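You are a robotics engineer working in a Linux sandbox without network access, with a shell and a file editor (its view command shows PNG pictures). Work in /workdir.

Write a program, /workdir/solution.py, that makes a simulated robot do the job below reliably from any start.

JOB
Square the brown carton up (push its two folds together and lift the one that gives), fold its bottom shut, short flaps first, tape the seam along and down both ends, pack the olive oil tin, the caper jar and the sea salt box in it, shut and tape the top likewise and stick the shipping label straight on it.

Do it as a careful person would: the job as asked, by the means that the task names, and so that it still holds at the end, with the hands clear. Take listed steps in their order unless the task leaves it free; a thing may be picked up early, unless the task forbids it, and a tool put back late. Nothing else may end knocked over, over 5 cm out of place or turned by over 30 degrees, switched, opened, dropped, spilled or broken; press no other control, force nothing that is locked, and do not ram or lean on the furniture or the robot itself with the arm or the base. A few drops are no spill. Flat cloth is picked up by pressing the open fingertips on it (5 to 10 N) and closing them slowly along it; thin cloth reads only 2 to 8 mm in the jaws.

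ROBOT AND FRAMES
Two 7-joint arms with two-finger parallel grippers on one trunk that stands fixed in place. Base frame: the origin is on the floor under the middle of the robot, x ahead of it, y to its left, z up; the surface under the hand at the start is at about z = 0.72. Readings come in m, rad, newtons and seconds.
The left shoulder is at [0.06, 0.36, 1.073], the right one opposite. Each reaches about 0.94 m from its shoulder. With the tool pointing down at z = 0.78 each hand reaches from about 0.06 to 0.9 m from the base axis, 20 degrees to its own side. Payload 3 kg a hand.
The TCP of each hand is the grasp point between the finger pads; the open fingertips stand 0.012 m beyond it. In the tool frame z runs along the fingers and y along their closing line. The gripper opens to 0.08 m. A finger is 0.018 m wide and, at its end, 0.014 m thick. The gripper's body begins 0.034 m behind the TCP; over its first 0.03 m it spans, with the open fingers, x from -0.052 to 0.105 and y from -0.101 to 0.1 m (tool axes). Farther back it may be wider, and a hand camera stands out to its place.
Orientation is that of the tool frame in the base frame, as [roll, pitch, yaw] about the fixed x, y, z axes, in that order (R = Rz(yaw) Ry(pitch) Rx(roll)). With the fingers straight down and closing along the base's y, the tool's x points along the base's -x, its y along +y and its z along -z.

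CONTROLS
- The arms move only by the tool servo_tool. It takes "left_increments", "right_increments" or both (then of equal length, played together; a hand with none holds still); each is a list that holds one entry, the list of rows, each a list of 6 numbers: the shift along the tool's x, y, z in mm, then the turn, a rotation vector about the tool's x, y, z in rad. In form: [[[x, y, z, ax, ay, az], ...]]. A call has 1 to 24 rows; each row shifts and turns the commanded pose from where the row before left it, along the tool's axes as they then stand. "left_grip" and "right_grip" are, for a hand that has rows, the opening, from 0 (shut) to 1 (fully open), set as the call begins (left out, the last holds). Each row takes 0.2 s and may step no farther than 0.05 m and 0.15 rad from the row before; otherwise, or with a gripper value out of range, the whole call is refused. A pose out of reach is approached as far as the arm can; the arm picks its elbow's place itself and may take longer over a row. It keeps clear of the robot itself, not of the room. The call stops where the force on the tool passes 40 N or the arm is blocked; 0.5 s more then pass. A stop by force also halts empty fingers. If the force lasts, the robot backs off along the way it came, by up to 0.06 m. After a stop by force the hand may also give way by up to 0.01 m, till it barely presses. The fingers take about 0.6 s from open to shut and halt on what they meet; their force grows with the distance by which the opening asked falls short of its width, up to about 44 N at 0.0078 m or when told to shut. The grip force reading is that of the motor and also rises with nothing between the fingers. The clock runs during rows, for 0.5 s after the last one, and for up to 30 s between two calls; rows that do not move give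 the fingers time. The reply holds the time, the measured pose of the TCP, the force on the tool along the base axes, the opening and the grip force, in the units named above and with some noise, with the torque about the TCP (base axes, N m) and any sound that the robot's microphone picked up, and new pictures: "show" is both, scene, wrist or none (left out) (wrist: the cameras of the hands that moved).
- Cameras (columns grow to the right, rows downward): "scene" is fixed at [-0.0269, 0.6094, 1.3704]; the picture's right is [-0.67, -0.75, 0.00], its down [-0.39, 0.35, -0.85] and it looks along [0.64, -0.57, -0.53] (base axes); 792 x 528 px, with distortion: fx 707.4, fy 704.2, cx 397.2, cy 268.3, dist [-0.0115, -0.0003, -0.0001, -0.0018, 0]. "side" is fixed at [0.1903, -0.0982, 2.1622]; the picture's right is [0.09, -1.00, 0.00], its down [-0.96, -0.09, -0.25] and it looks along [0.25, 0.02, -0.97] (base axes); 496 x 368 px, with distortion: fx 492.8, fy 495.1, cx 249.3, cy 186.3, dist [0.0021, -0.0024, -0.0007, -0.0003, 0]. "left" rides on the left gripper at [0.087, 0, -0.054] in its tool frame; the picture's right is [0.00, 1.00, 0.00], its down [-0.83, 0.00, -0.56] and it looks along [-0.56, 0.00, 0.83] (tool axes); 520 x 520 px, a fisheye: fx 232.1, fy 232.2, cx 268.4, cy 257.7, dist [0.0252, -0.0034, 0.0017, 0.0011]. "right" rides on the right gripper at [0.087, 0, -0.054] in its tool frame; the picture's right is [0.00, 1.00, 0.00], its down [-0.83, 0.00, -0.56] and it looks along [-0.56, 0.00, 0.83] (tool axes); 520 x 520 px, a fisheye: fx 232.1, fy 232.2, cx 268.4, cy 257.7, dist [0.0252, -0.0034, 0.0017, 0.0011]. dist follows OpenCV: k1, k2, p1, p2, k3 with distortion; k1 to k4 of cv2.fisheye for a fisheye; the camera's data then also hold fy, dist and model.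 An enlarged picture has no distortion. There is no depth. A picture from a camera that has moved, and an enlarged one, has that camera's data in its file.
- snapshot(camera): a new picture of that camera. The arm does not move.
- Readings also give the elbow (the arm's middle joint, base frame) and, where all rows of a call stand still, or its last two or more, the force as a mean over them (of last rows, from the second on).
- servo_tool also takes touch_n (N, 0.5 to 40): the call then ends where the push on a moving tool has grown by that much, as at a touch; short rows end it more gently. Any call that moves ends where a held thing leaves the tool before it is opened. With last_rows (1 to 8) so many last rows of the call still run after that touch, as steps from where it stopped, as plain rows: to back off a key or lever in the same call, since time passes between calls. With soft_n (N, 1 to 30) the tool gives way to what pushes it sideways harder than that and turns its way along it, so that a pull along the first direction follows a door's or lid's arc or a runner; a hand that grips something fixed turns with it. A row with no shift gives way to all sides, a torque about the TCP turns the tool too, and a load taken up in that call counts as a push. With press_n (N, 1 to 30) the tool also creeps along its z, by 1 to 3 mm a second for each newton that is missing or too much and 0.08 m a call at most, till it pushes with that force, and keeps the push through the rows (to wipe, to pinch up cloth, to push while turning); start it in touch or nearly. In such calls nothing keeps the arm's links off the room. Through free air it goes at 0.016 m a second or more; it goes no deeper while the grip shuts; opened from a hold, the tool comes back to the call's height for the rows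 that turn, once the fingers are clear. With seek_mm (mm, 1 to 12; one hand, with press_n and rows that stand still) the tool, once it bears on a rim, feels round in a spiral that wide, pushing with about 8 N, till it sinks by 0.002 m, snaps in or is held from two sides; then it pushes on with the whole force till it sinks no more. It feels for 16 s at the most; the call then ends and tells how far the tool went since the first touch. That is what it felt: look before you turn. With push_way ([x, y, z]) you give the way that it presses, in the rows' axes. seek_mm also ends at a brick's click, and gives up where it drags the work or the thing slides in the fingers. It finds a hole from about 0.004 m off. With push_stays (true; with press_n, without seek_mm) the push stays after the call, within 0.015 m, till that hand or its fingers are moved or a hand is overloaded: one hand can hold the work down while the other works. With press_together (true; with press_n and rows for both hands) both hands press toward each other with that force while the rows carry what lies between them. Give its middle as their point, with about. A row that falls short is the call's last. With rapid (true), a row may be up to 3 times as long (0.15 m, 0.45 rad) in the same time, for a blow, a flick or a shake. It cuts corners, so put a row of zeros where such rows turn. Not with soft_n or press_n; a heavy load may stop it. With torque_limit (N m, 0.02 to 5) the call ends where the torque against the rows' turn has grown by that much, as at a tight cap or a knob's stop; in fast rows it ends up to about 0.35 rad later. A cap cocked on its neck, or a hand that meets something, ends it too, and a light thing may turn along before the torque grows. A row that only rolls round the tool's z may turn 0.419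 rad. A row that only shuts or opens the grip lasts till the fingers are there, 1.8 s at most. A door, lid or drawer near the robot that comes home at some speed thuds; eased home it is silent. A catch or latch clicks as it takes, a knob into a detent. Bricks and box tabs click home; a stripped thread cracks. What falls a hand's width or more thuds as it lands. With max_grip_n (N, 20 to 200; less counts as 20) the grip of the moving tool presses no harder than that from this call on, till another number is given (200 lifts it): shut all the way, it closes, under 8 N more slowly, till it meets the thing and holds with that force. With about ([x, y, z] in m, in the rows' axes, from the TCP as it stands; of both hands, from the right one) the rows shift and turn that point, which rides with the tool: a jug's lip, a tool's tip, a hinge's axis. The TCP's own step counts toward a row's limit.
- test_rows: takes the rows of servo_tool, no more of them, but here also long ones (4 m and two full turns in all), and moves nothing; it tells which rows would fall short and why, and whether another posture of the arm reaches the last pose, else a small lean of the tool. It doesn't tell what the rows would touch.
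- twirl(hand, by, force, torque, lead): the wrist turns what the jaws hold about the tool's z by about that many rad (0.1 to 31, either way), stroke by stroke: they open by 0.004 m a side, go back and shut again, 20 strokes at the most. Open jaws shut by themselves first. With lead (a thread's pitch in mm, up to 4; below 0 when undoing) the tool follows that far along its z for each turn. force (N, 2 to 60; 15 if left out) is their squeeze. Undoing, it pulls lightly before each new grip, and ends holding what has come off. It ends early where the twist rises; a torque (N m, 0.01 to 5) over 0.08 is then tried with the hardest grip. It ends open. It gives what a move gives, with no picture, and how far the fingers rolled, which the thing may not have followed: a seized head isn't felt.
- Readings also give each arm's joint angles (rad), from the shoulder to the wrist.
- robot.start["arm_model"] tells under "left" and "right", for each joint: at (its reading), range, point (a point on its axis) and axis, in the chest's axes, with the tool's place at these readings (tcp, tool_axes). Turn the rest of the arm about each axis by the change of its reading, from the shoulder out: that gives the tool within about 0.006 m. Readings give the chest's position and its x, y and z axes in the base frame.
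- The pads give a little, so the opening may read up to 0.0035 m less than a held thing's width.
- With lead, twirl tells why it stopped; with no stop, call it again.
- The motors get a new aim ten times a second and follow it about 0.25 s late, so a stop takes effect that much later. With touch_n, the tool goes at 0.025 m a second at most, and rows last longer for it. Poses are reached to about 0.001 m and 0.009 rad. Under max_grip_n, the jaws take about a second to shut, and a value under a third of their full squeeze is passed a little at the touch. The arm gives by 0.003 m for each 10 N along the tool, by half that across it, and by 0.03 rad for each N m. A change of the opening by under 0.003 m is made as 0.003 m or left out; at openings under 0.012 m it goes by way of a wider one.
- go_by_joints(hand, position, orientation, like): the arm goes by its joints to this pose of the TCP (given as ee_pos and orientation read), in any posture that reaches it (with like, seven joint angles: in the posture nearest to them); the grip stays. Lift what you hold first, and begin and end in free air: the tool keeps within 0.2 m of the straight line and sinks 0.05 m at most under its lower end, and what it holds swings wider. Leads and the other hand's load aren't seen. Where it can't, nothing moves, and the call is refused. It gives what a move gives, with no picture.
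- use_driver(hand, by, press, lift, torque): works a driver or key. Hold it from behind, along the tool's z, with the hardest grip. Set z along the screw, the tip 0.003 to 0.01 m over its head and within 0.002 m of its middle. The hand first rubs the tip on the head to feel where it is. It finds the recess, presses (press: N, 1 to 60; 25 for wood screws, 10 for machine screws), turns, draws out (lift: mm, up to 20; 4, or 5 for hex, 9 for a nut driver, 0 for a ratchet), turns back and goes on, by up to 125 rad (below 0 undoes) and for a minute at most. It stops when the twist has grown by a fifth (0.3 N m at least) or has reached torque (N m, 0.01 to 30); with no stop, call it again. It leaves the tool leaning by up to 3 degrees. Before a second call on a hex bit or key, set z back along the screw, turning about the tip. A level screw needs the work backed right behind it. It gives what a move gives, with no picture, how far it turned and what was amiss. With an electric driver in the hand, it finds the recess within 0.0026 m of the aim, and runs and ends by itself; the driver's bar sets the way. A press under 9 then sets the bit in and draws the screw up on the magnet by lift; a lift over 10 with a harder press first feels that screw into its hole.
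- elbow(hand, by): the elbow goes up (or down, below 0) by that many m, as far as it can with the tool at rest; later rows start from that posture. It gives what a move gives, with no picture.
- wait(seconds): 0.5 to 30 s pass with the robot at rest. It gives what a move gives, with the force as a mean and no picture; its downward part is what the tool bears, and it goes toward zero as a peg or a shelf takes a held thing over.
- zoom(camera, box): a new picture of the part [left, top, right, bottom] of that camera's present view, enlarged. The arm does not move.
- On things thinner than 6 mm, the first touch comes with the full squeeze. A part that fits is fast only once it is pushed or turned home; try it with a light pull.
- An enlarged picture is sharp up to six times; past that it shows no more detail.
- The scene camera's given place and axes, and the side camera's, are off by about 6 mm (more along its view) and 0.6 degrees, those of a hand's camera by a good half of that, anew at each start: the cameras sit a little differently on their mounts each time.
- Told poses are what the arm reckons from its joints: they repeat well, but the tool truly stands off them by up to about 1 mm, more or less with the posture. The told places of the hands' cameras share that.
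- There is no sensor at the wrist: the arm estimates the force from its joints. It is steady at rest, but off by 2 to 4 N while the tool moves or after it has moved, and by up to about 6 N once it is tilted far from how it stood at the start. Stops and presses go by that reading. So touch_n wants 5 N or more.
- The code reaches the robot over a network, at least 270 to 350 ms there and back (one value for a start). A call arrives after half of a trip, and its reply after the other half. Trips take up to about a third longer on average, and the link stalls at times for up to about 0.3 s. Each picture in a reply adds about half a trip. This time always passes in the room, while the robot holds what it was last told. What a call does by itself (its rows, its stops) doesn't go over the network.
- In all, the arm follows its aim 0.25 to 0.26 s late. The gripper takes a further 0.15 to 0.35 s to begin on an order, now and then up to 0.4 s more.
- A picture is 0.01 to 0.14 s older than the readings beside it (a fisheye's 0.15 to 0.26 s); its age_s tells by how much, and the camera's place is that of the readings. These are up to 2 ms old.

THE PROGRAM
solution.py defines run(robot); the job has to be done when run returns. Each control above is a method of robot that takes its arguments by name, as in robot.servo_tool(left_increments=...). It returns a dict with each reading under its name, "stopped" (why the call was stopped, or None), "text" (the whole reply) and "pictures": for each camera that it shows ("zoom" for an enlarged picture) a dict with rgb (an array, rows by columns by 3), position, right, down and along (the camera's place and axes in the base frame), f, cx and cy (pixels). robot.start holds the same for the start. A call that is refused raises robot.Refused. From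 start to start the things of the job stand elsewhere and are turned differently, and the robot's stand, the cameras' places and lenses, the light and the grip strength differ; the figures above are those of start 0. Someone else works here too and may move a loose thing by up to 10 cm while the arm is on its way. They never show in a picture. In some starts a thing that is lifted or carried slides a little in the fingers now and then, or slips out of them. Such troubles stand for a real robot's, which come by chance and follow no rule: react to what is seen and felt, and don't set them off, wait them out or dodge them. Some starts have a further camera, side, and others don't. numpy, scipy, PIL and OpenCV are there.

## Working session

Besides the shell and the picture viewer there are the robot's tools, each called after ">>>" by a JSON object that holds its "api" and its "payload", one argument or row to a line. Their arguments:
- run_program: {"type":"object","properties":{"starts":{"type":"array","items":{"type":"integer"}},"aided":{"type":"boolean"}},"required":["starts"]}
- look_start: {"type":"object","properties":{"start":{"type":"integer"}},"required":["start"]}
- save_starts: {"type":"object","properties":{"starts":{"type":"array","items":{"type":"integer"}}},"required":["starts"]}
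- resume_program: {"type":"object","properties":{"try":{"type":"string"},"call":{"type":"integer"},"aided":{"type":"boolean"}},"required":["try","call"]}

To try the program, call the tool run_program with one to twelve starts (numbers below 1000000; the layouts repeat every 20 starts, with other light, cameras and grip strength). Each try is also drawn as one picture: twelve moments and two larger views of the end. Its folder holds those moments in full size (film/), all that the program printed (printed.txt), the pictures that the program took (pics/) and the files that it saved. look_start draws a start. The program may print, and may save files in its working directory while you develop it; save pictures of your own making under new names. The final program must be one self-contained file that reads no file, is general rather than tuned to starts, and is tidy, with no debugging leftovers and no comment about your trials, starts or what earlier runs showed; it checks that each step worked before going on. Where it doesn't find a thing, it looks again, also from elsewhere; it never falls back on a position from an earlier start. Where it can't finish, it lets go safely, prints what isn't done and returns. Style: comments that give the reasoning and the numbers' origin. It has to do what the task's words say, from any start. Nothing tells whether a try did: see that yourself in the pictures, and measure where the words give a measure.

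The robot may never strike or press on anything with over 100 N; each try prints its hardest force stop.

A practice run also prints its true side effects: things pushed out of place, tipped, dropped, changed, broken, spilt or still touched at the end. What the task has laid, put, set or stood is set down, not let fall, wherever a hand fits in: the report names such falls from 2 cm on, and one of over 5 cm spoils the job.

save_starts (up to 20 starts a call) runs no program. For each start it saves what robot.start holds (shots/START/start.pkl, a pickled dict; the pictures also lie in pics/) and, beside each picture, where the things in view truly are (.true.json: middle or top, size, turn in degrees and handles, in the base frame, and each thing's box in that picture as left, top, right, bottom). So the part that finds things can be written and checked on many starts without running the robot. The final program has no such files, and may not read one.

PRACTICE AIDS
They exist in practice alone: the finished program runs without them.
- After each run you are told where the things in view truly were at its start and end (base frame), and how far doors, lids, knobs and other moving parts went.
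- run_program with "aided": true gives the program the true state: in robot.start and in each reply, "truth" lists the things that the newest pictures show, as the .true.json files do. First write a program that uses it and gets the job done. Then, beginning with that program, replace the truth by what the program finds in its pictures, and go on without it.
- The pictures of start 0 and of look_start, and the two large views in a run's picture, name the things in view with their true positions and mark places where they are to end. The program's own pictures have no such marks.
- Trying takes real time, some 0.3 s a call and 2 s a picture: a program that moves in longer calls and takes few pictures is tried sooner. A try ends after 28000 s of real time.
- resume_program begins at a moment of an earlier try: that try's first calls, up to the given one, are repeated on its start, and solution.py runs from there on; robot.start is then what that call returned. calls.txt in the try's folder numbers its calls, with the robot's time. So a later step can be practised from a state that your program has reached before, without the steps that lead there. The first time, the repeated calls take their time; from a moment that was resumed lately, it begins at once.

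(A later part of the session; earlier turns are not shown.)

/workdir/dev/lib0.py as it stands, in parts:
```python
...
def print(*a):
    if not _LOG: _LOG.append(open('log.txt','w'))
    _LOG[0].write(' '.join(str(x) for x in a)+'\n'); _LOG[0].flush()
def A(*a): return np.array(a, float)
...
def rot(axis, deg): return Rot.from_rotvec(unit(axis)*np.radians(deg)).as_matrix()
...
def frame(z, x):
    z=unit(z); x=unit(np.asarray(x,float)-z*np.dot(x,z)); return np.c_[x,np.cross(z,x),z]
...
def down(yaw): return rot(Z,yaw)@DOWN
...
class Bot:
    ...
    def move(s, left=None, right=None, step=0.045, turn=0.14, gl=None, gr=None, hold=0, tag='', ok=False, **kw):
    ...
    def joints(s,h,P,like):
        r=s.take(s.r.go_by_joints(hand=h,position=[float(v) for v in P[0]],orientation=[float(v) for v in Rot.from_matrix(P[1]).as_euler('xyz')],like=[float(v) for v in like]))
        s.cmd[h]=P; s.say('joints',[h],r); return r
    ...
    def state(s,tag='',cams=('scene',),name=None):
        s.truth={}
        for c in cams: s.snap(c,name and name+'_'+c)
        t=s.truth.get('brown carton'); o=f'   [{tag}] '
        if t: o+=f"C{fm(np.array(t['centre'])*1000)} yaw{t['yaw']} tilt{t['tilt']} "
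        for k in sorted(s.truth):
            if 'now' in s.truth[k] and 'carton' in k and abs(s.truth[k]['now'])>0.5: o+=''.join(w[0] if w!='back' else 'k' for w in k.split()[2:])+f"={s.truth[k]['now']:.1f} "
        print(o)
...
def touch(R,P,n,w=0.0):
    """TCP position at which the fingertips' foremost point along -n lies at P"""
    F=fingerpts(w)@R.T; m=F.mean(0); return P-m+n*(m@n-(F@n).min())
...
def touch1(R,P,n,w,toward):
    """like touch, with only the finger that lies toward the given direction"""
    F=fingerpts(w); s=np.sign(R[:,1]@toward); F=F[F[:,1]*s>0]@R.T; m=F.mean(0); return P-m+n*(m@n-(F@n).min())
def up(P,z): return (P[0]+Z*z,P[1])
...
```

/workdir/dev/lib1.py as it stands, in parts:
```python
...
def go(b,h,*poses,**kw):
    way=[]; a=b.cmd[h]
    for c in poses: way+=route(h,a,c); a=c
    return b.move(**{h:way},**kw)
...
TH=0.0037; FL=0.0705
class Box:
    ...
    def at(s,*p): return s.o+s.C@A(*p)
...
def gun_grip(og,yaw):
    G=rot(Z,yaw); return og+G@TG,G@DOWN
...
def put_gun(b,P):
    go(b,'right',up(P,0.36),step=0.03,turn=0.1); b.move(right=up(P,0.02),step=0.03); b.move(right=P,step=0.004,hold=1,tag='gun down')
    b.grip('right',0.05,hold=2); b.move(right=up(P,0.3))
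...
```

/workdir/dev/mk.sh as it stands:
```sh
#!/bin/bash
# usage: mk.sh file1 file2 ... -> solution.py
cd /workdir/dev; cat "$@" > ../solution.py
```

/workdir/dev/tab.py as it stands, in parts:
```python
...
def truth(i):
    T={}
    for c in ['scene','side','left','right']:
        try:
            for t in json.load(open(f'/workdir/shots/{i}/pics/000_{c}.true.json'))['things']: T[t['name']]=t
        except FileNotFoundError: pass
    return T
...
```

```bash
cd /workdir/dev; cat > e36.py <<'E'
def main(b):
    k=Box((0.4765,-0.196),40,0.892)
    go(b,'left',(A(0.4,0.1,1.15),down(-40))); b.joints('left',(A(0.45,0.15,1.15),down(-40)),[0.5,0,0,2,0,1.1,0])
    P=gun_grip(A(0.463,-0.509,0.749)+rot(Z,10)@A(0.007,0,0),10); put_gun(b,P)
    def S1(lam):
      def S(s,gap,z=0,w=0.05):
        R=k.C@rot(X,-s*lam)@frame(-Z,s*Y); n=s*k.C[:,1]
        return touch(R,k.at(0,s*(0.07+TH+gap),-0.015+z-0.01),n,w),R
      return S,0.05
    def S2(lam):
      def S(s,gap,z=0):
        R=k.C@rot(X,-s*lam)@frame(-Z,-X); n=s*k.C[:,1]
        return touch1(R,k.at(0,s*(0.07+TH+gap),-0.02+z),n,0.08,n),R
      return S,0.08
    def st(tag):
        b.state(tag,('left','right')); print('      ',[(n[13:],t['centre'][2]) for n,t in b.truth.items() if 'bottom flap' in n])
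    for nm,(S,w) in (('pad30',S2(30)),('l15',S1(15)),('l60',S1(60)),('l75',S1(75)),('l88',S1(88))):
        go(b,'left',up(S(1,0.05),0.08),gl=w); go(b,'right',up(S(-1,0.05),0.08),gr=w)
        b.move(left=S(1,0.012),right=S(-1,0.012)); g=-0.004
        b.move(left=S(1,g),right=S(-1,g),step=0.003,hold=3,tag=nm)
        b.move(left=S(1,g,0.012),right=S(-1,g,0.012),step=0.004,hold=2); st('lift')
        b.move(left=S(1,g,0),right=S(-1,g,0),step=0.004,hold=1)
        b.move(left=[S(1,0.012),up(S(1,0.05),0.08)],right=[S(-1,0.012),up(S(-1,0.05),0.08)])
E
./mk.sh lib0.py lib1.py lib2.py lib3.py e36.py
```

```text
(no output)
```

>>> {"api": "resume_program", "payload": {
  "try": "045_start5",
  "call": 121,
  "aided": true
}}

```text
start 5: the program ran to its end; ended at 305 s after 11 calls; force stops 1, the hardest at 126 N; side effects: none; picture: runs/049_start5/film.png
truly, at the start (base frame, m): brown carton middle [0.518, -0.125, 0.722], turned -90.0 degrees; olive oil tin middle [0.422, 0.16, 0.74], turned -38.0 degrees; brown carton inside top [0.473, -0.125, 0.793], turned -90.0 degrees; caper jar middle [0.596, 0.136, 0.753], turned -19.0 degrees; sea salt box middle [0.755, 0.088, 0.74], turned -99.0 degrees; shipping label middle [0.743, -0.045, 0.795], turned -90.0 degrees; brown carton back top flap middle [0.604, -0.265, 0.731], turned to 0.0 degrees (shut 90.0, open 0.0); brown carton back wall middle [0.518, -0.265, 0.731], turned to 178.0 degrees (shut 90.0, open 0.0); brown carton front top flap middle [0.604, -0.125, 0.722], turned to 0.0 degrees (shut 90.0, open 0.0); green lid middle [0.513, 0.265, 0.732], turned -90.0 degrees; brown carton right top flap middle [0.6, -0.3, 0.724], turned to -0.0 degrees (shut 90.0, open 0.0);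 brown carton left top flap middle [0.6, -0.09, 0.728], turned to 0.0 degrees (shut 90.0, open 0.0); blue lid middle [0.598, 0.265, 0.732], turned -90.0 degrees; brown carton right wall middle [0.518, -0.3, 0.724], turned to 2.0 degrees (shut 90.0, open 0.0); brown carton left wall middle [0.518, -0.09, 0.728], turned to 2.0 degrees (shut 90.0, open 0.0); black lid middle [0.428, 0.265, 0.732], turned -90.0 degrees
truly, at the end (base frame, m): brown carton middle [0.52, -0.253, 0.841], turned 40.0 degrees; olive oil tin middle [0.422, 0.16, 0.74], turned -38.0 degrees; brown carton inside top [0.474, -0.198, 0.886], turned 40.0 degrees; caper jar middle [0.596, 0.136, 0.753], turned -19.0 degrees; sea salt box middle [0.755, 0.088, 0.74], turned -99.0 degrees; shipping label middle [0.743, -0.045, 0.795], turned -90.0 degrees; brown carton front bottom flap middle [0.498, -0.226, 0.892], turned to 90.3 degrees (shut 90.0, open 0.0); brown carton back bottom flap middle [0.456, -0.166, 0.892], turned to 90.3 degrees (shut 90.0, open 0.0); brown carton back wall middle [0.433, -0.139, 0.841], turned to 92.7 degrees (shut 90.0, open 0.0); brown carton left bottom flap middle [0.423, -0.243, 0.888], turned to 90.0 degrees (shut 90.0, open 0.0); brown carton right bottom flap middle [0.53, -0.149, 0.888], turned to 90.0 degrees (shut 90.0, open 0.0); brown carton left wall middle [0.395, -0.264, 0.841], turned to 87.3 degrees (shut 90.0, open 0.0); brown carton right wall middle [0.559, -0.127, 0.841], turned to 87.3 degrees (shut 90.0, open 0.0); brown carton front top flap middle [0.52, -0.252, 0.755], turned to 1.4 degrees (shut 90.0, open 0.0); brown carton back top flap middle [0.434, -0.14, 0.755], turned to 1.7 degrees (shut 90.0, open 0.0); brown carton left top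 flap middle [0.395, -0.264, 0.759], turned to 0.0 degrees (shut 90.0, open 0.0)
truly, parts that move: brown carton back top flap turns from 90 (shut) to 0 (open) degrees: 0 at the start, 0 to 1.7 on the way, 1.7 at the end; brown carton back wall turns from 90 (shut) to 0 (open) degrees: 178 at the start, 92.7 to 178 on the way, 92.7 at the end; brown carton front top flap turns from 90 (shut) to 0 (open) degrees: 0 at the start, 0 to 1.4 on the way, 1.4 at the end; brown carton right top flap turns from 90 (shut) to 0 (open) degrees: -0 at the start, -0 to -0 on the way, -0 at the end; brown carton left top flap turns from 90 (shut) to 0 (open) degrees: 0 at the start, 0 to 0 on the way, 0 at the end; brown carton right wall turns from 90 (shut) to 0 (open) degrees: 2 at the start, 2 to 87.3 on the way, 87.3 at the end; brown carton left wall turns from 90 (shut) to 0 (open) degrees: 2 at the start, 2 to 87.3 on the way, 87.3 at the end; brown carton left bottom flap turns from 90 (shut) to 0 (open) degrees: 90 at the start, 90 to 90 on the way, 90 at the end
```

```bash
cd /workdir; dev/L 300
```

```text
/workdir/runs/049_start5
#2 joints l p(450,150,1150) e(0,-0,0) a0.3 F(0.6,-1.3,0.2) o80.0
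#5 gun down r p(509,-501,752) e(-0,-1,1) a0.2 F(-0.5,-2.3,-0.3) o22.1
  STOP stopped in row 2 (left hand): the force on the tool passed its limit at 126 N (the readings are
#10  l p(434,-146,925) e(0,0,0) a0.0 F(1.1,-0.9,-0.6) o80.0
#10  r p(519,-246,925) e(0,0,0) a0.0 F(-0.4,0.6,1.6) o80.0
   [abort] C(520,-253,841) yaw40.0 tilt90 kbf=90.3 ktf=1.7 kw=92.7 fbf=90.3 ftf=1.4 lbf=90.0 lw=87.3 rbf=90.0 rw=87.3 
{'left': array([ 0.817,  0.332,  0.066,  2.248, -0.4  ,  0.049,  1.97 ]), 'right': array([-0.08 ,  0.166,  0.182,  2.255,  0.459,  1.086, -0.878])}
ABORT
```

```bash
cd /workdir; ls dev; wc -l dev/*.py
```

```text
L
M
aik.py
col.py
e1.py
e10.py
e11.py
e12.py
e13.py
e14.py
e15.py
e16.py
e17.py
e18.py
e19.py
e2.py
e20.py
e21.py
e22.py
e23.py
e24.py
e25.py
e26.py
e27.py
e28.py
e29.py
e3.py
e30.py
e31.py
e32.py
e33.py
e34.py
e35.py
e36.py
e4.py
e5.py
e6.py
e7.py
e8.py
e9.py
kin.py
lib0.py
lib1.py
lib2.py
lib3.py
mk.sh
ortho.py
s1.py
s2.py
s3.py
s4.py
s5.py
s6.py
s7.py
s8.py
s9.py
tab.py
   52 dev/aik.py
   42 dev/col.py
   22 dev/e1.py
   18 dev/e10.py
   11 dev/e11.py
   22 dev/e12.py
   18 dev/e13.py
   36 dev/e14.py
   36 dev/e15.py
   22 dev/e16.py
   19 dev/e17.py
   26 dev/e18.py
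   30 dev/e19.py
   32 dev/e2.py
   39 dev/e20.py
   39 dev/e21.py
   24 dev/e22.py
   17 dev/e23.py
   21 dev/e24.py
   15 dev/e25.py
   14 dev/e26.py
   10 dev/e27.py
   12 dev/e28.py
   18 dev/e29.py
   41 dev/e3.py
   24 dev/e30.py
    7 dev/e31.py
   11 dev/e32.py
    4 dev/e33.py
   14 dev/e34.py
   11 dev/e35.py
   23 dev/e36.py
   32 dev/e4.py
   18 dev/e5.py
   32 dev/e6.py
   21 dev/e7.py
   38 dev/e8.py
   22 dev/e9.py
   49 dev/kin.py
  151 dev/lib0.py
   94 dev/lib1.py
   32 dev/lib2.py
   41 dev/lib3.py
   18 dev/ortho.py
    7 dev/s1.py
   22 dev/s2.py
   29 dev/s3.py
   12 dev/s4.py
   14 dev/s5.py
   23 dev/s6.py
   46 dev/s7.py
   20 dev/s8.py
   32 dev/s9.py
   15 dev/tab.py
 1498 total
```

```bash
cd /workdir/dev; cat lib0.py; cat lib1.py
```

```text
import numpy as np, cv2, json, math
from scipy.spatial.transform import Rotation as Rot
np.set_printoptions(precision=4, suppress=True, linewidth=150)
_LOG=[]
def print(*a):
    if not _LOG: _LOG.append(open('log.txt','w'))
    _LOG[0].write(' '.join(str(x) for x in a)+'\n'); _LOG[0].flush()
def A(*a): return np.array(a, float)
def fm(v,k=0): return '('+','.join(f'{x:.{k}f}' for x in v)+')'
def unit(v): v=np.asarray(v,float); return v/np.linalg.norm(v)
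def rot(axis, deg): return Rot.from_rotvec(unit(axis)*np.radians(deg)).as_matrix()
X,Y,Z=np.eye(3)
def frame(z, x):
    z=unit(z); x=unit(np.asarray(x,float)-z*np.dot(x,z)); return np.c_[x,np.cross(z,x),z]
DOWN=frame(-Z,-X)
def down(yaw): return rot(Z,yaw)@DOWN
class Abort(Exception): pass
def run(robot):
    try: main(Bot(robot))
    except Abort: print('ABORT')
class Bot:
    def __init__(s, robot):
        s.r=robot; s.last={}; s.truth={}; s.cmd={}; s.n=-1
        s.take(robot.start)
        if 'left_ee_pos' not in s.last: s.take(robot.wait(seconds=0.5))
        for h in ('left','right'): s.cmd[h]=s.pose(h)
    def take(s, r):
        s.n+=1
        s.last.update({k:v for k,v in r.items() if k not in('pictures',)})
        if 'left_joint angles' in r:
            with open('q.txt','a') as f: f.write(f"{s.n} L{fm(s.q('left'),2)} {fm(s.pose('left')[0],2)} R{fm(s.q('right'),2)} {fm(s.pose('right')[0],2)}\n")
        for t in r.get('truth',[]) or []: s.truth[t['name']]=t
        return r
    def pose(s,h): return np.array(s.last[h+'_ee_pos']), Rot.from_euler('xyz',s.last[h+'_orientation']).as_matrix()
    def force(s,h): return np.array(s.last[h+'_contact_force'])
    def q(s,h): return np.array(s.last[h+'_joint angles'])
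    def rows(s,h,poses):
        p,R=s.cmd[h]; out=[]
        for p2,R2 in poses:
            out.append([*(R.T@(p2-p)*1000), *Rot.from_matrix(R.T@R2).as_rotvec()]); p,R=p2,R2
        return [[float(v) for v in r] for r in out]
    def move(s, left=None, right=None, step=0.045, turn=0.14, gl=None, gr=None, hold=0, tag='', ok=False, **kw):
        ways={h:(w if isinstance(w,list) else [w]) for h,w in (('left',left),('right',right)) if w is not None}
        n=max(len(w) for w in ways.values())
        ways={h:w+[w[-1]]*(n-len(w)) for h,w in ways.items()}
        cur={h:s.cmd[h] for h in ways}; P={h:[] for h in ways}
        for i in range(n):
            k=1; seg={}
            for h in ways:
                p,R=ways[h][i]; p=np.asarray(p,float); p0,R0=cur[h]
                if R is None: R=R0
                rv=Rot.from_matrix(R0.T@R).as_rotvec(); seg[h]=(p0,R0,p,rv); cur[h]=(p,R)
                k=max(k,math.ceil(np.linalg.norm(p-p0)/step-1e-6),math.ceil(np.linalg.norm(rv)/turn-1e-6))
            for h,(p0,R0,p,rv) in seg.items():
                P[h]+=[(p0+(p-p0)*j/k,R0@Rot.from_rotvec(rv*j/k).as_matrix()) for j in range(1,k+1)]
        for h in P: P[h]+=[P[h][-1]]*hold
        N=len(next(iter(P.values()))); show=kw.pop('show',None)
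        for a in range(0,N,24):
            args=dict(kw)
            for h in P: args[h+'_increments']=[s.rows(h,P[h][a:a+24])]
            if gl is not None: args['left_grip']=gl/0.08
            if gr is not None: args['right_grip']=gr/0.08
            if show and a+24>=N: args['show']=show
            r=s.take(s.r.servo_tool(**args))
            for h in P: s.cmd[h]=P[h][a:a+24][-1]
            if a+24<N: s.say('',[],r)
            if r['stopped'] or 'press_n' in kw or 'soft_n' in kw or 'out of reach' in r['text']:
                if r['stopped']: print('  STOP',r['stopped'][:95])
                for h in P: s.cmd[h]=s.pose(h)
                if r['stopped'] or 'out of reach' in r['text']: break
        bad=(r['stopped'] and 'touch_n' not in kw) or 'out of reach' in r['text']
        s.say(tag,list(P) if tag or bad else [],r)
        if bad and not ok:
            s.state('abort',('scene',),name='z'); print({h:s.q(h) for h in P}); raise Abort()
        return r
    def say(s,tag,hs,r=None):
        for h in hs:
            p,R=s.pose(h); e=(p-s.cmd[h][0])*1000; ea=np.degrees(Rot.from_matrix(R@s.cmd[h][1].T).as_rotvec())
            print(f"#{s.n} {tag} {h[0]} p{fm(p*1000,0)} e{fm(e,0)} a{np.linalg.norm(ea):.1f} F{fm(s.force(h),1)} o{s.last[h+'_opening']*1000:.1f}")
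        if r is not None:
            ex=[l for l in r['text'].split('\n') if not l.startswith(('clock','left_','right_','chest','stop')) and 'joints allow' not in l]
            if ex: print('   ',s.n,ex,*([fm(s.q(h),2) for h in s.cmd] if 'leant' in r['text'] else []))
    def joints(s,h,P,like):
        r=s.take(s.r.go_by_joints(hand=h,position=[float(v) for v in P[0]],orientation=[float(v) for v in Rot.from_matrix(P[1]).as_euler('xyz')],like=[float(v) for v in like]))
        s.cmd[h]=P; s.say('joints',[h],r); return r
    def grip(s,h,w,**kw):
        return s.move(**{h:s.cmd[h], 'g'+h[0]:w},**kw)
    def zoom(s,cam,box,name=None):
        p=s.take(s.r.zoom(camera=cam,box=[int(b) for b in box]))['pictures']['zoom']
        if name: save(p,name)
        return p
    def snap(s,cam,name=None):
        p=s.take(s.r.snapshot(camera=cam))['pictures'][cam]
        if name: save(p,name)
        return p
    def state(s,tag='',cams=('scene',),name=None):
        s.truth={}
        for c in cams: s.snap(c,name and name+'_'+c)
        t=s.truth.get('brown carton'); o=f'   [{tag}] '
        if t: o+=f"C{fm(np.array(t['centre'])*1000)} yaw{t['yaw']} tilt{t['tilt']} "
        for k in sorted(s.truth):
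            if 'now' in s.truth[k] and 'carton' in k and abs(s.truth[k]['now'])>0.5: o+=''.join(w[0] if w!='back' else 'k' for w in k.split()[2:])+f"={s.truth[k]['now']:.1f} "
        print(o)
def save(p,name):
    cv2.imwrite(name+'.png',p['rgb'][...,::-1])
    json.dump({k:(np.asarray(v).tolist()) for k,v in p.items() if k!='rgb'},open(name+'.json','w'))
def load(name):
    p=json.load(open(name+'.json')); p['rgb']=cv2.imread(name+'.png')[...,::-1].copy(); return p
def project(c,P):
    P=np.asarray(P,float); v=(P-np.array(c['position']))@np.array([c['right'],c['down'],c['along']]).T
    x,y,z=v[...,0],v[...,1],v[...,2]; m=c.get('model')
    if m=='fisheye':
        r=np.hypot(x,y)+1e-12; t=np.arctan2(r,z); k=c['dist']; d=t*(1+k[0]*t**2+k[1]*t**4+k[2]*t**6+k[3]*t**8); x,y=x/r*d,y/r*d
    else:
        x,y=x/z,y/z
        if m=='radial':
            k1,k2,p1,p2,k3=c['dist']; r2=x*x+y*y; g=1+k1*r2+k2*r2**2+k3*r2**3
            x,y=x*g+2*p1*x*y+p2*(r2+2*x*x), y*g+p1*(r2+2*y*y)+2*p2*x*y
    return np.stack([c['f']*x+c['cx'],c.get('fy',c['f'])*y+c['cy']],-1)
def rays(c,uv):
    uv=np.asarray(uv,float); x=(uv[...,0]-c['cx'])/c['f']; y=(uv[...,1]-c['cy'])/c.get('fy',c['f'])
    if c.get('model')=='fisheye':
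        d=np.hypot(x,y)+1e-12; t=d.copy(); k=c['dist']
        for _ in range(8): t=d/(1+k[0]*t**2+k[1]*t**4+k[2]*t**6+k[3]*t**8)
        v=np.stack([x/d*np.sin(t),y/d*np.sin(t),np.cos(t)],-1)
    else: v=np.stack([x,y,np.ones_like(x)],-1)
    v=v@np.array([c['right'],c['down'],c['along']]); return v/np.linalg.norm(v,axis=-1,keepdims=True)
def onz(c,uv,z):
    v=rays(c,uv); o=np.array(c['position']); return o+v*((z-o[2])/v[...,2])[...,None]
CAM=A(0.087,0,-0.054); CAMA=A(-0.562,0,0.827)
def campose(pos, along, xhint):
    """tool pose that puts the hand camera at pos looking along; xhint ~ tool x"""
    C=frame(along,xhint); R=C@frame(CAMA,X).T
    return np.asarray(pos)-R@CAM, R
T=0.72
def fingerpts(w):
    return np.array([[x,s*(w/2+y),z] for s in (1,-1) for x,y,z in [(a,b,0.012) for a in (-.009,.009) for b in (0,.014)]])
def touch(R,P,n,w=0.0):
    """TCP position at which the fingertips' foremost point along -n lies at P"""
    F=fingerpts(w)@R.T; m=F.mean(0); return P-m+n*(m@n-(F@n).min())
def cartonpose(b):
    t=b.truth; f=np.array(t['brown carton']['centre']); k=np.array(t['brown carton back wall']['centre'])
    return (f+k)/2, t['brown carton']['yaw']
def touch1(R,P,n,w,toward):
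    """like touch, with only the finger that lies toward the given direction"""
    F=fingerpts(w); s=np.sign(R[:,1]@toward); F=F[F[:,1]*s>0]@R.T; m=F.mean(0); return P-m+n*(m@n-(F@n).min())
def up(P,z): return (P[0]+Z*z,P[1])
ROLLER=A(0.225,-0.032,0); TG=A(0.03,0,0.002); G0=np.c_[-Z,X,-Y]
def gunpose(P,lean,C):
    Gw=C@rot(Y,-lean)@G0
    return P+Gw@(TG-ROLLER),Gw@DOWN
def swing(z):
    a=np.cross(-Z,z); s=np.linalg.norm(a)
    return np.eye(3) if s<1e-9 else rot(a,np.degrees(np.arctan2(s,-z[2])))
def twist(h,R):
    M=swing(R[:,2]).T@R@DOWN.T; mid=60 if h=='right' else -80
    return (np.degrees(np.arctan2(M[1,0],M[0,0]))-mid+180)%360-180+mid
def route(h,a,c):
    (p0,R0),(p1,R1)=a,c; t0,t1=twist(h,R0),twist(h,R1)
    s0,s1=[Rot.from_matrix(swing(R[:,2])).as_rotvec() for R in (R0,R1)]
    n=int((abs(t1-t0)+np.degrees(np.linalg.norm(s1-s0)))/7.5)+1
    return [(p0+(p1-p0)*k,Rot.from_rotvec(s0+(s1-s0)*k).as_matrix()@down(t0+(t1-t0)*k)) for k in np.linspace(0,1,n+1)[1:]]
def go(b,h,*poses,**kw):
    way=[]; a=b.cmd[h]
    for c in poses: way+=route(h,a,c); a=c
    return b.move(**{h:way},**kw)
def shift(P,d): return (P[0]+d,P[1])
TH=0.0037; FL=0.0705
class Box:
    def __init__(s,c,yaw,top): s.o=A(c[0],c[1],top); s.C=rot(Z,yaw); s.yaw=yaw
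    def at(s,*p): return s.o+s.C@A(*p)
def locate(b,top,name=None,cams=('scene','left')):
    b.state('loc',cams,name=name); c,yaw=cartonpose(b); return Box(c,(yaw+60)%180-60,top)
def short_pose(k,s,al,back=0,lean=25):
    C=k.C; r=np.interp(al,[0,90,120,150,160],[.055,.055,.05,.044,.043])
    R=C@rot(Y,s*lean)@frame(-Z,-s*Y); n=C@rot(Y,-s*al)@(s*X); u=C@rot(Y,-s*al)@Z
    return touch1(R,k.at(s*0.105,s*0.01,-.004)+n*(TH+back)+u*r,n,0.08,-s*C[:,0]),R
def fold_short(b,k,amax,a0=0):
    S=lambda s,*a:short_pose(k,s,*a)
    go(b,'left',up(S(-1,a0,0.04),0.12),gl=0.08); go(b,'right',shift(up(S(1,a0,0.04),0.12),A(0.05,-0.15,0)),up(S(1,a0,0.04),0.12),gr=0.08)
    b.move(left=S(-1,a0,0.03),right=S(1,a0,0.03))
    b.move(left=S(-1,a0),right=S(1,a0),step=0.005)
    for xs in (np.arange(a0+3,31,3),np.arange(35,amax+1,5)):
        r=b.move(left=[S(-1,x) for x in xs],right=[S(1,x) for x in xs],hold=2,tag='short'); b.state(cams=('left',))
        if r['stopped']: break
    xs=np.arange(amax-5,49,-8)
    b.move(left=[S(-1,x,0.002) for x in xs]+[up(S(-1,50),0.1)],right=[S(1,x,0.002) for x in xs]+[up(S(1,50),0.1)])
def edge(k,s,be,lift=0):
    C=k.C; lam=np.interp(be,[0,25,45,80],[20,35,35,55]); d=np.interp(be,[0,15,40,70,90],[.004,.004,.002,.001,.002])
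    R=C@rot(X,-s*lam)@frame(-Z,s*Y); n=C@rot(X,s*be)@(s*Y); u=C@rot(X,s*be)@Z
    p=k.at(0,s*0.07,0)+n*TH+u*FL
    p=p-R@A(0,0,0.012) if be+lam<90 else p-u*np.interp(be,[55,80],[0.009,0.016])-R@A(0.009,0,0.012)
    return p+Z*(lift-d),R
def fold_long(b,k):
    C=k.C; y=C[:,1]; R=C@rot(X,-8)@frame(-Z,Y)
    hold=lambda z:(touch(R,k.at(0,0.028,z),Z,0.08),R)
    go(b,'right',shift(edge(k,-1,0,0.1),-y*0.14),gr=0.06)
    go(b,'left',hold(0.12),gl=0.08); b.move(left=hold(0.05),step=0.02); b.move(left=hold(-0.008),step=0.005,tag='hold')
    b.move(right=[shift(edge(k,-1,0,0.02),-y*0.05),edge(k,-1,0,0.015)]); b.move(right=edge(k,-1,0),step=0.003)
    b.move(right=[edge(k,-1,x) for x in np.arange(2,39,2)],hold=2,tag='B38'); b.state(cams=('left',))
    b.move(left=[hold(0.07),shift(hold(0.12),y*0.04)],step=0.02)
    b.move(left=edge(k,1,0,0.012),gl=0.06); b.move(left=edge(k,1,0),step=0.003)
    b.move(left=[edge(k,1,x) for x in np.arange(2,39,2)],hold=2,tag='A38'); b.state(cams=('left',))
    xs=np.arange(41,93,3)
    b.move(left=[edge(k,1,x) for x in xs],right=[edge(k,-1,x) for x in xs],hold=2,tag='shut')
    xs=np.arange(85,44,-8)
    b.move(left=[edge(k,1,x,0.004) for x in xs]+[shift(edge(k,1,45,0.1),y*0.06)],right=[edge(k,-1,x,0.004) for x in xs]+[shift(edge(k,-1,45,0.1),-y*0.06)])
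def gun_grip(og,yaw):
    G=rot(Z,yaw); return og+G@TG,G@DOWN
def take_gun(b,P):
    go(b,'right',up(P,0.3),up(P,0.06),gr=0.05); b.move(right=P,step=0.02); b.grip('right',0,hold=3,tag='gun')
    b.move(right=up(P,0.04),step=0.01); b.move(right=up(P,0.36),step=0.03)
def put_gun(b,P):
    go(b,'right',up(P,0.36),step=0.03,turn=0.1); b.move(right=up(P,0.02),step=0.03); b.move(right=P,step=0.004,hold=1,tag='gun down')
    b.grip('right',0.05,hold=2); b.move(right=up(P,0.3))
def tape_start(b,k):
    C=k.C; E=0.1087; r=0.012
    g=lambda x,z,lean:gunpose(k.at(x,0,z+TH),lean,C)
    Rl=C@rot(Y,-25)@frame(-Z,-X); P=lambda z:(touch(Rl,k.at(-0.085,0,TH+z),Z,0.05),Rl)
    go(b,'right',(b.cmd['right'][0]+A(0.12,0,0),g(0,0,0)[1]),turn=0.1,step=0.03,tag='work')
    go(b,'left',P(0.12),gl=0.05); b.move(left=P(0.06),step=0.02); b.move(left=P(-0.006),step=0.005,hold=2,tag='holdboth')
    go(b,'right',shift(g(E+0.04,0.09,-10),-C[:,1]*0.15),g(E+0.04,0.09,-10),turn=0.1,step=0.03,tag='work')
    b.move(right=g(E+r+0.012,-0.055,-10),step=0.02)
    b.move(right=g(E+r-0.007,-0.055,-10),step=0.003,hold=2,tag='on')
    b.move(right=[g(E+r-0.007,0,-10)]+[g(E+(r-0.006)*np.cos(a),(r-0.004)*np.sin(a),-10+10*np.sin(a)) for a in np.linspace(0,np.pi/2,6)]+[g(0.05,r-0.004,0)],step=0.005,hold=2,tag='top')
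    b.state(cams=('left',))
    b.move(left=P(0.06),step=0.01)
    Rl=C@rot(X,-40)@frame(-Z,Y); H=lambda z:(touch(Rl,k.at(0,0.055,TH+z),Z,0.08),Rl)
    go(b,'left',shift(P(0.08),C[:,1]*0.15),shift(H(0.06),C[:,1]*0.06),H(0.015),gl=0.08); b.move(left=H(-0.004),step=0.003,hold=2,tag='side')
    b.move(right=[g(-0.04,r-0.004,15),g(-E,r-0.004,40)],step=0.008,tag='edge')
    b.move(right=[g(-E-(r-0.006)*np.sin(a),(r-0.004)*np.cos(a),40+4*np.sin(a)) for a in np.linspace(0,np.pi/2,6)]+[g(-E-r+0.006,-0.055,44)],step=0.004,hold=2,tag='leg'); print(b.q('right'))
    return g
def flap_pinch(k,s,x=0.0,lift=0):
    return k.at(x,s*(0.07+TH/2),FL-0.018+lift),k.C@DOWN
def shift_by_flap(b,h,k,k2,s):
    go(b,h,flap_pinch(k,s,0,0.1),**{'g'+h[0]:0.04}); b.move(**{h:flap_pinch(k,s)},step=0.02); b.grip(h,0,hold=2,tag='pinch')
    b.move(**{h:flap_pinch(k2,s,0,0.001)},step=0.015,turn=0.08,hold=1,tag='moved'); b.grip(h,0.04,hold=1); b.move(**{h:flap_pinch(k2,s,0,0.1)})
import re
def probe(b,left=None,right=None):
    ways={h:w for h,w in (('left',left),('right',right)) if w is not None}
    n=max(len(w) for w in ways.values()); ways={h:w+[w[-1]]*(n-len(w)) for h,w in ways.items()}
    return b.r.test_rows(**{h+'_increments':[b.rows(h,w)] for h,w in ways.items()})
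def look_end(b,k,s,name):
    C=k.C; cp=k.at(s*0.22,0.10,0.03); V=campose(cp,k.at(s*0.11,0,-0.04)-cp,C@A(0,0,-1))
    go(b,'left',(V[0]+C@A(0,0.1,0.08),V[1]),V); b.zoom('left',[130,130,390,390],name)
```

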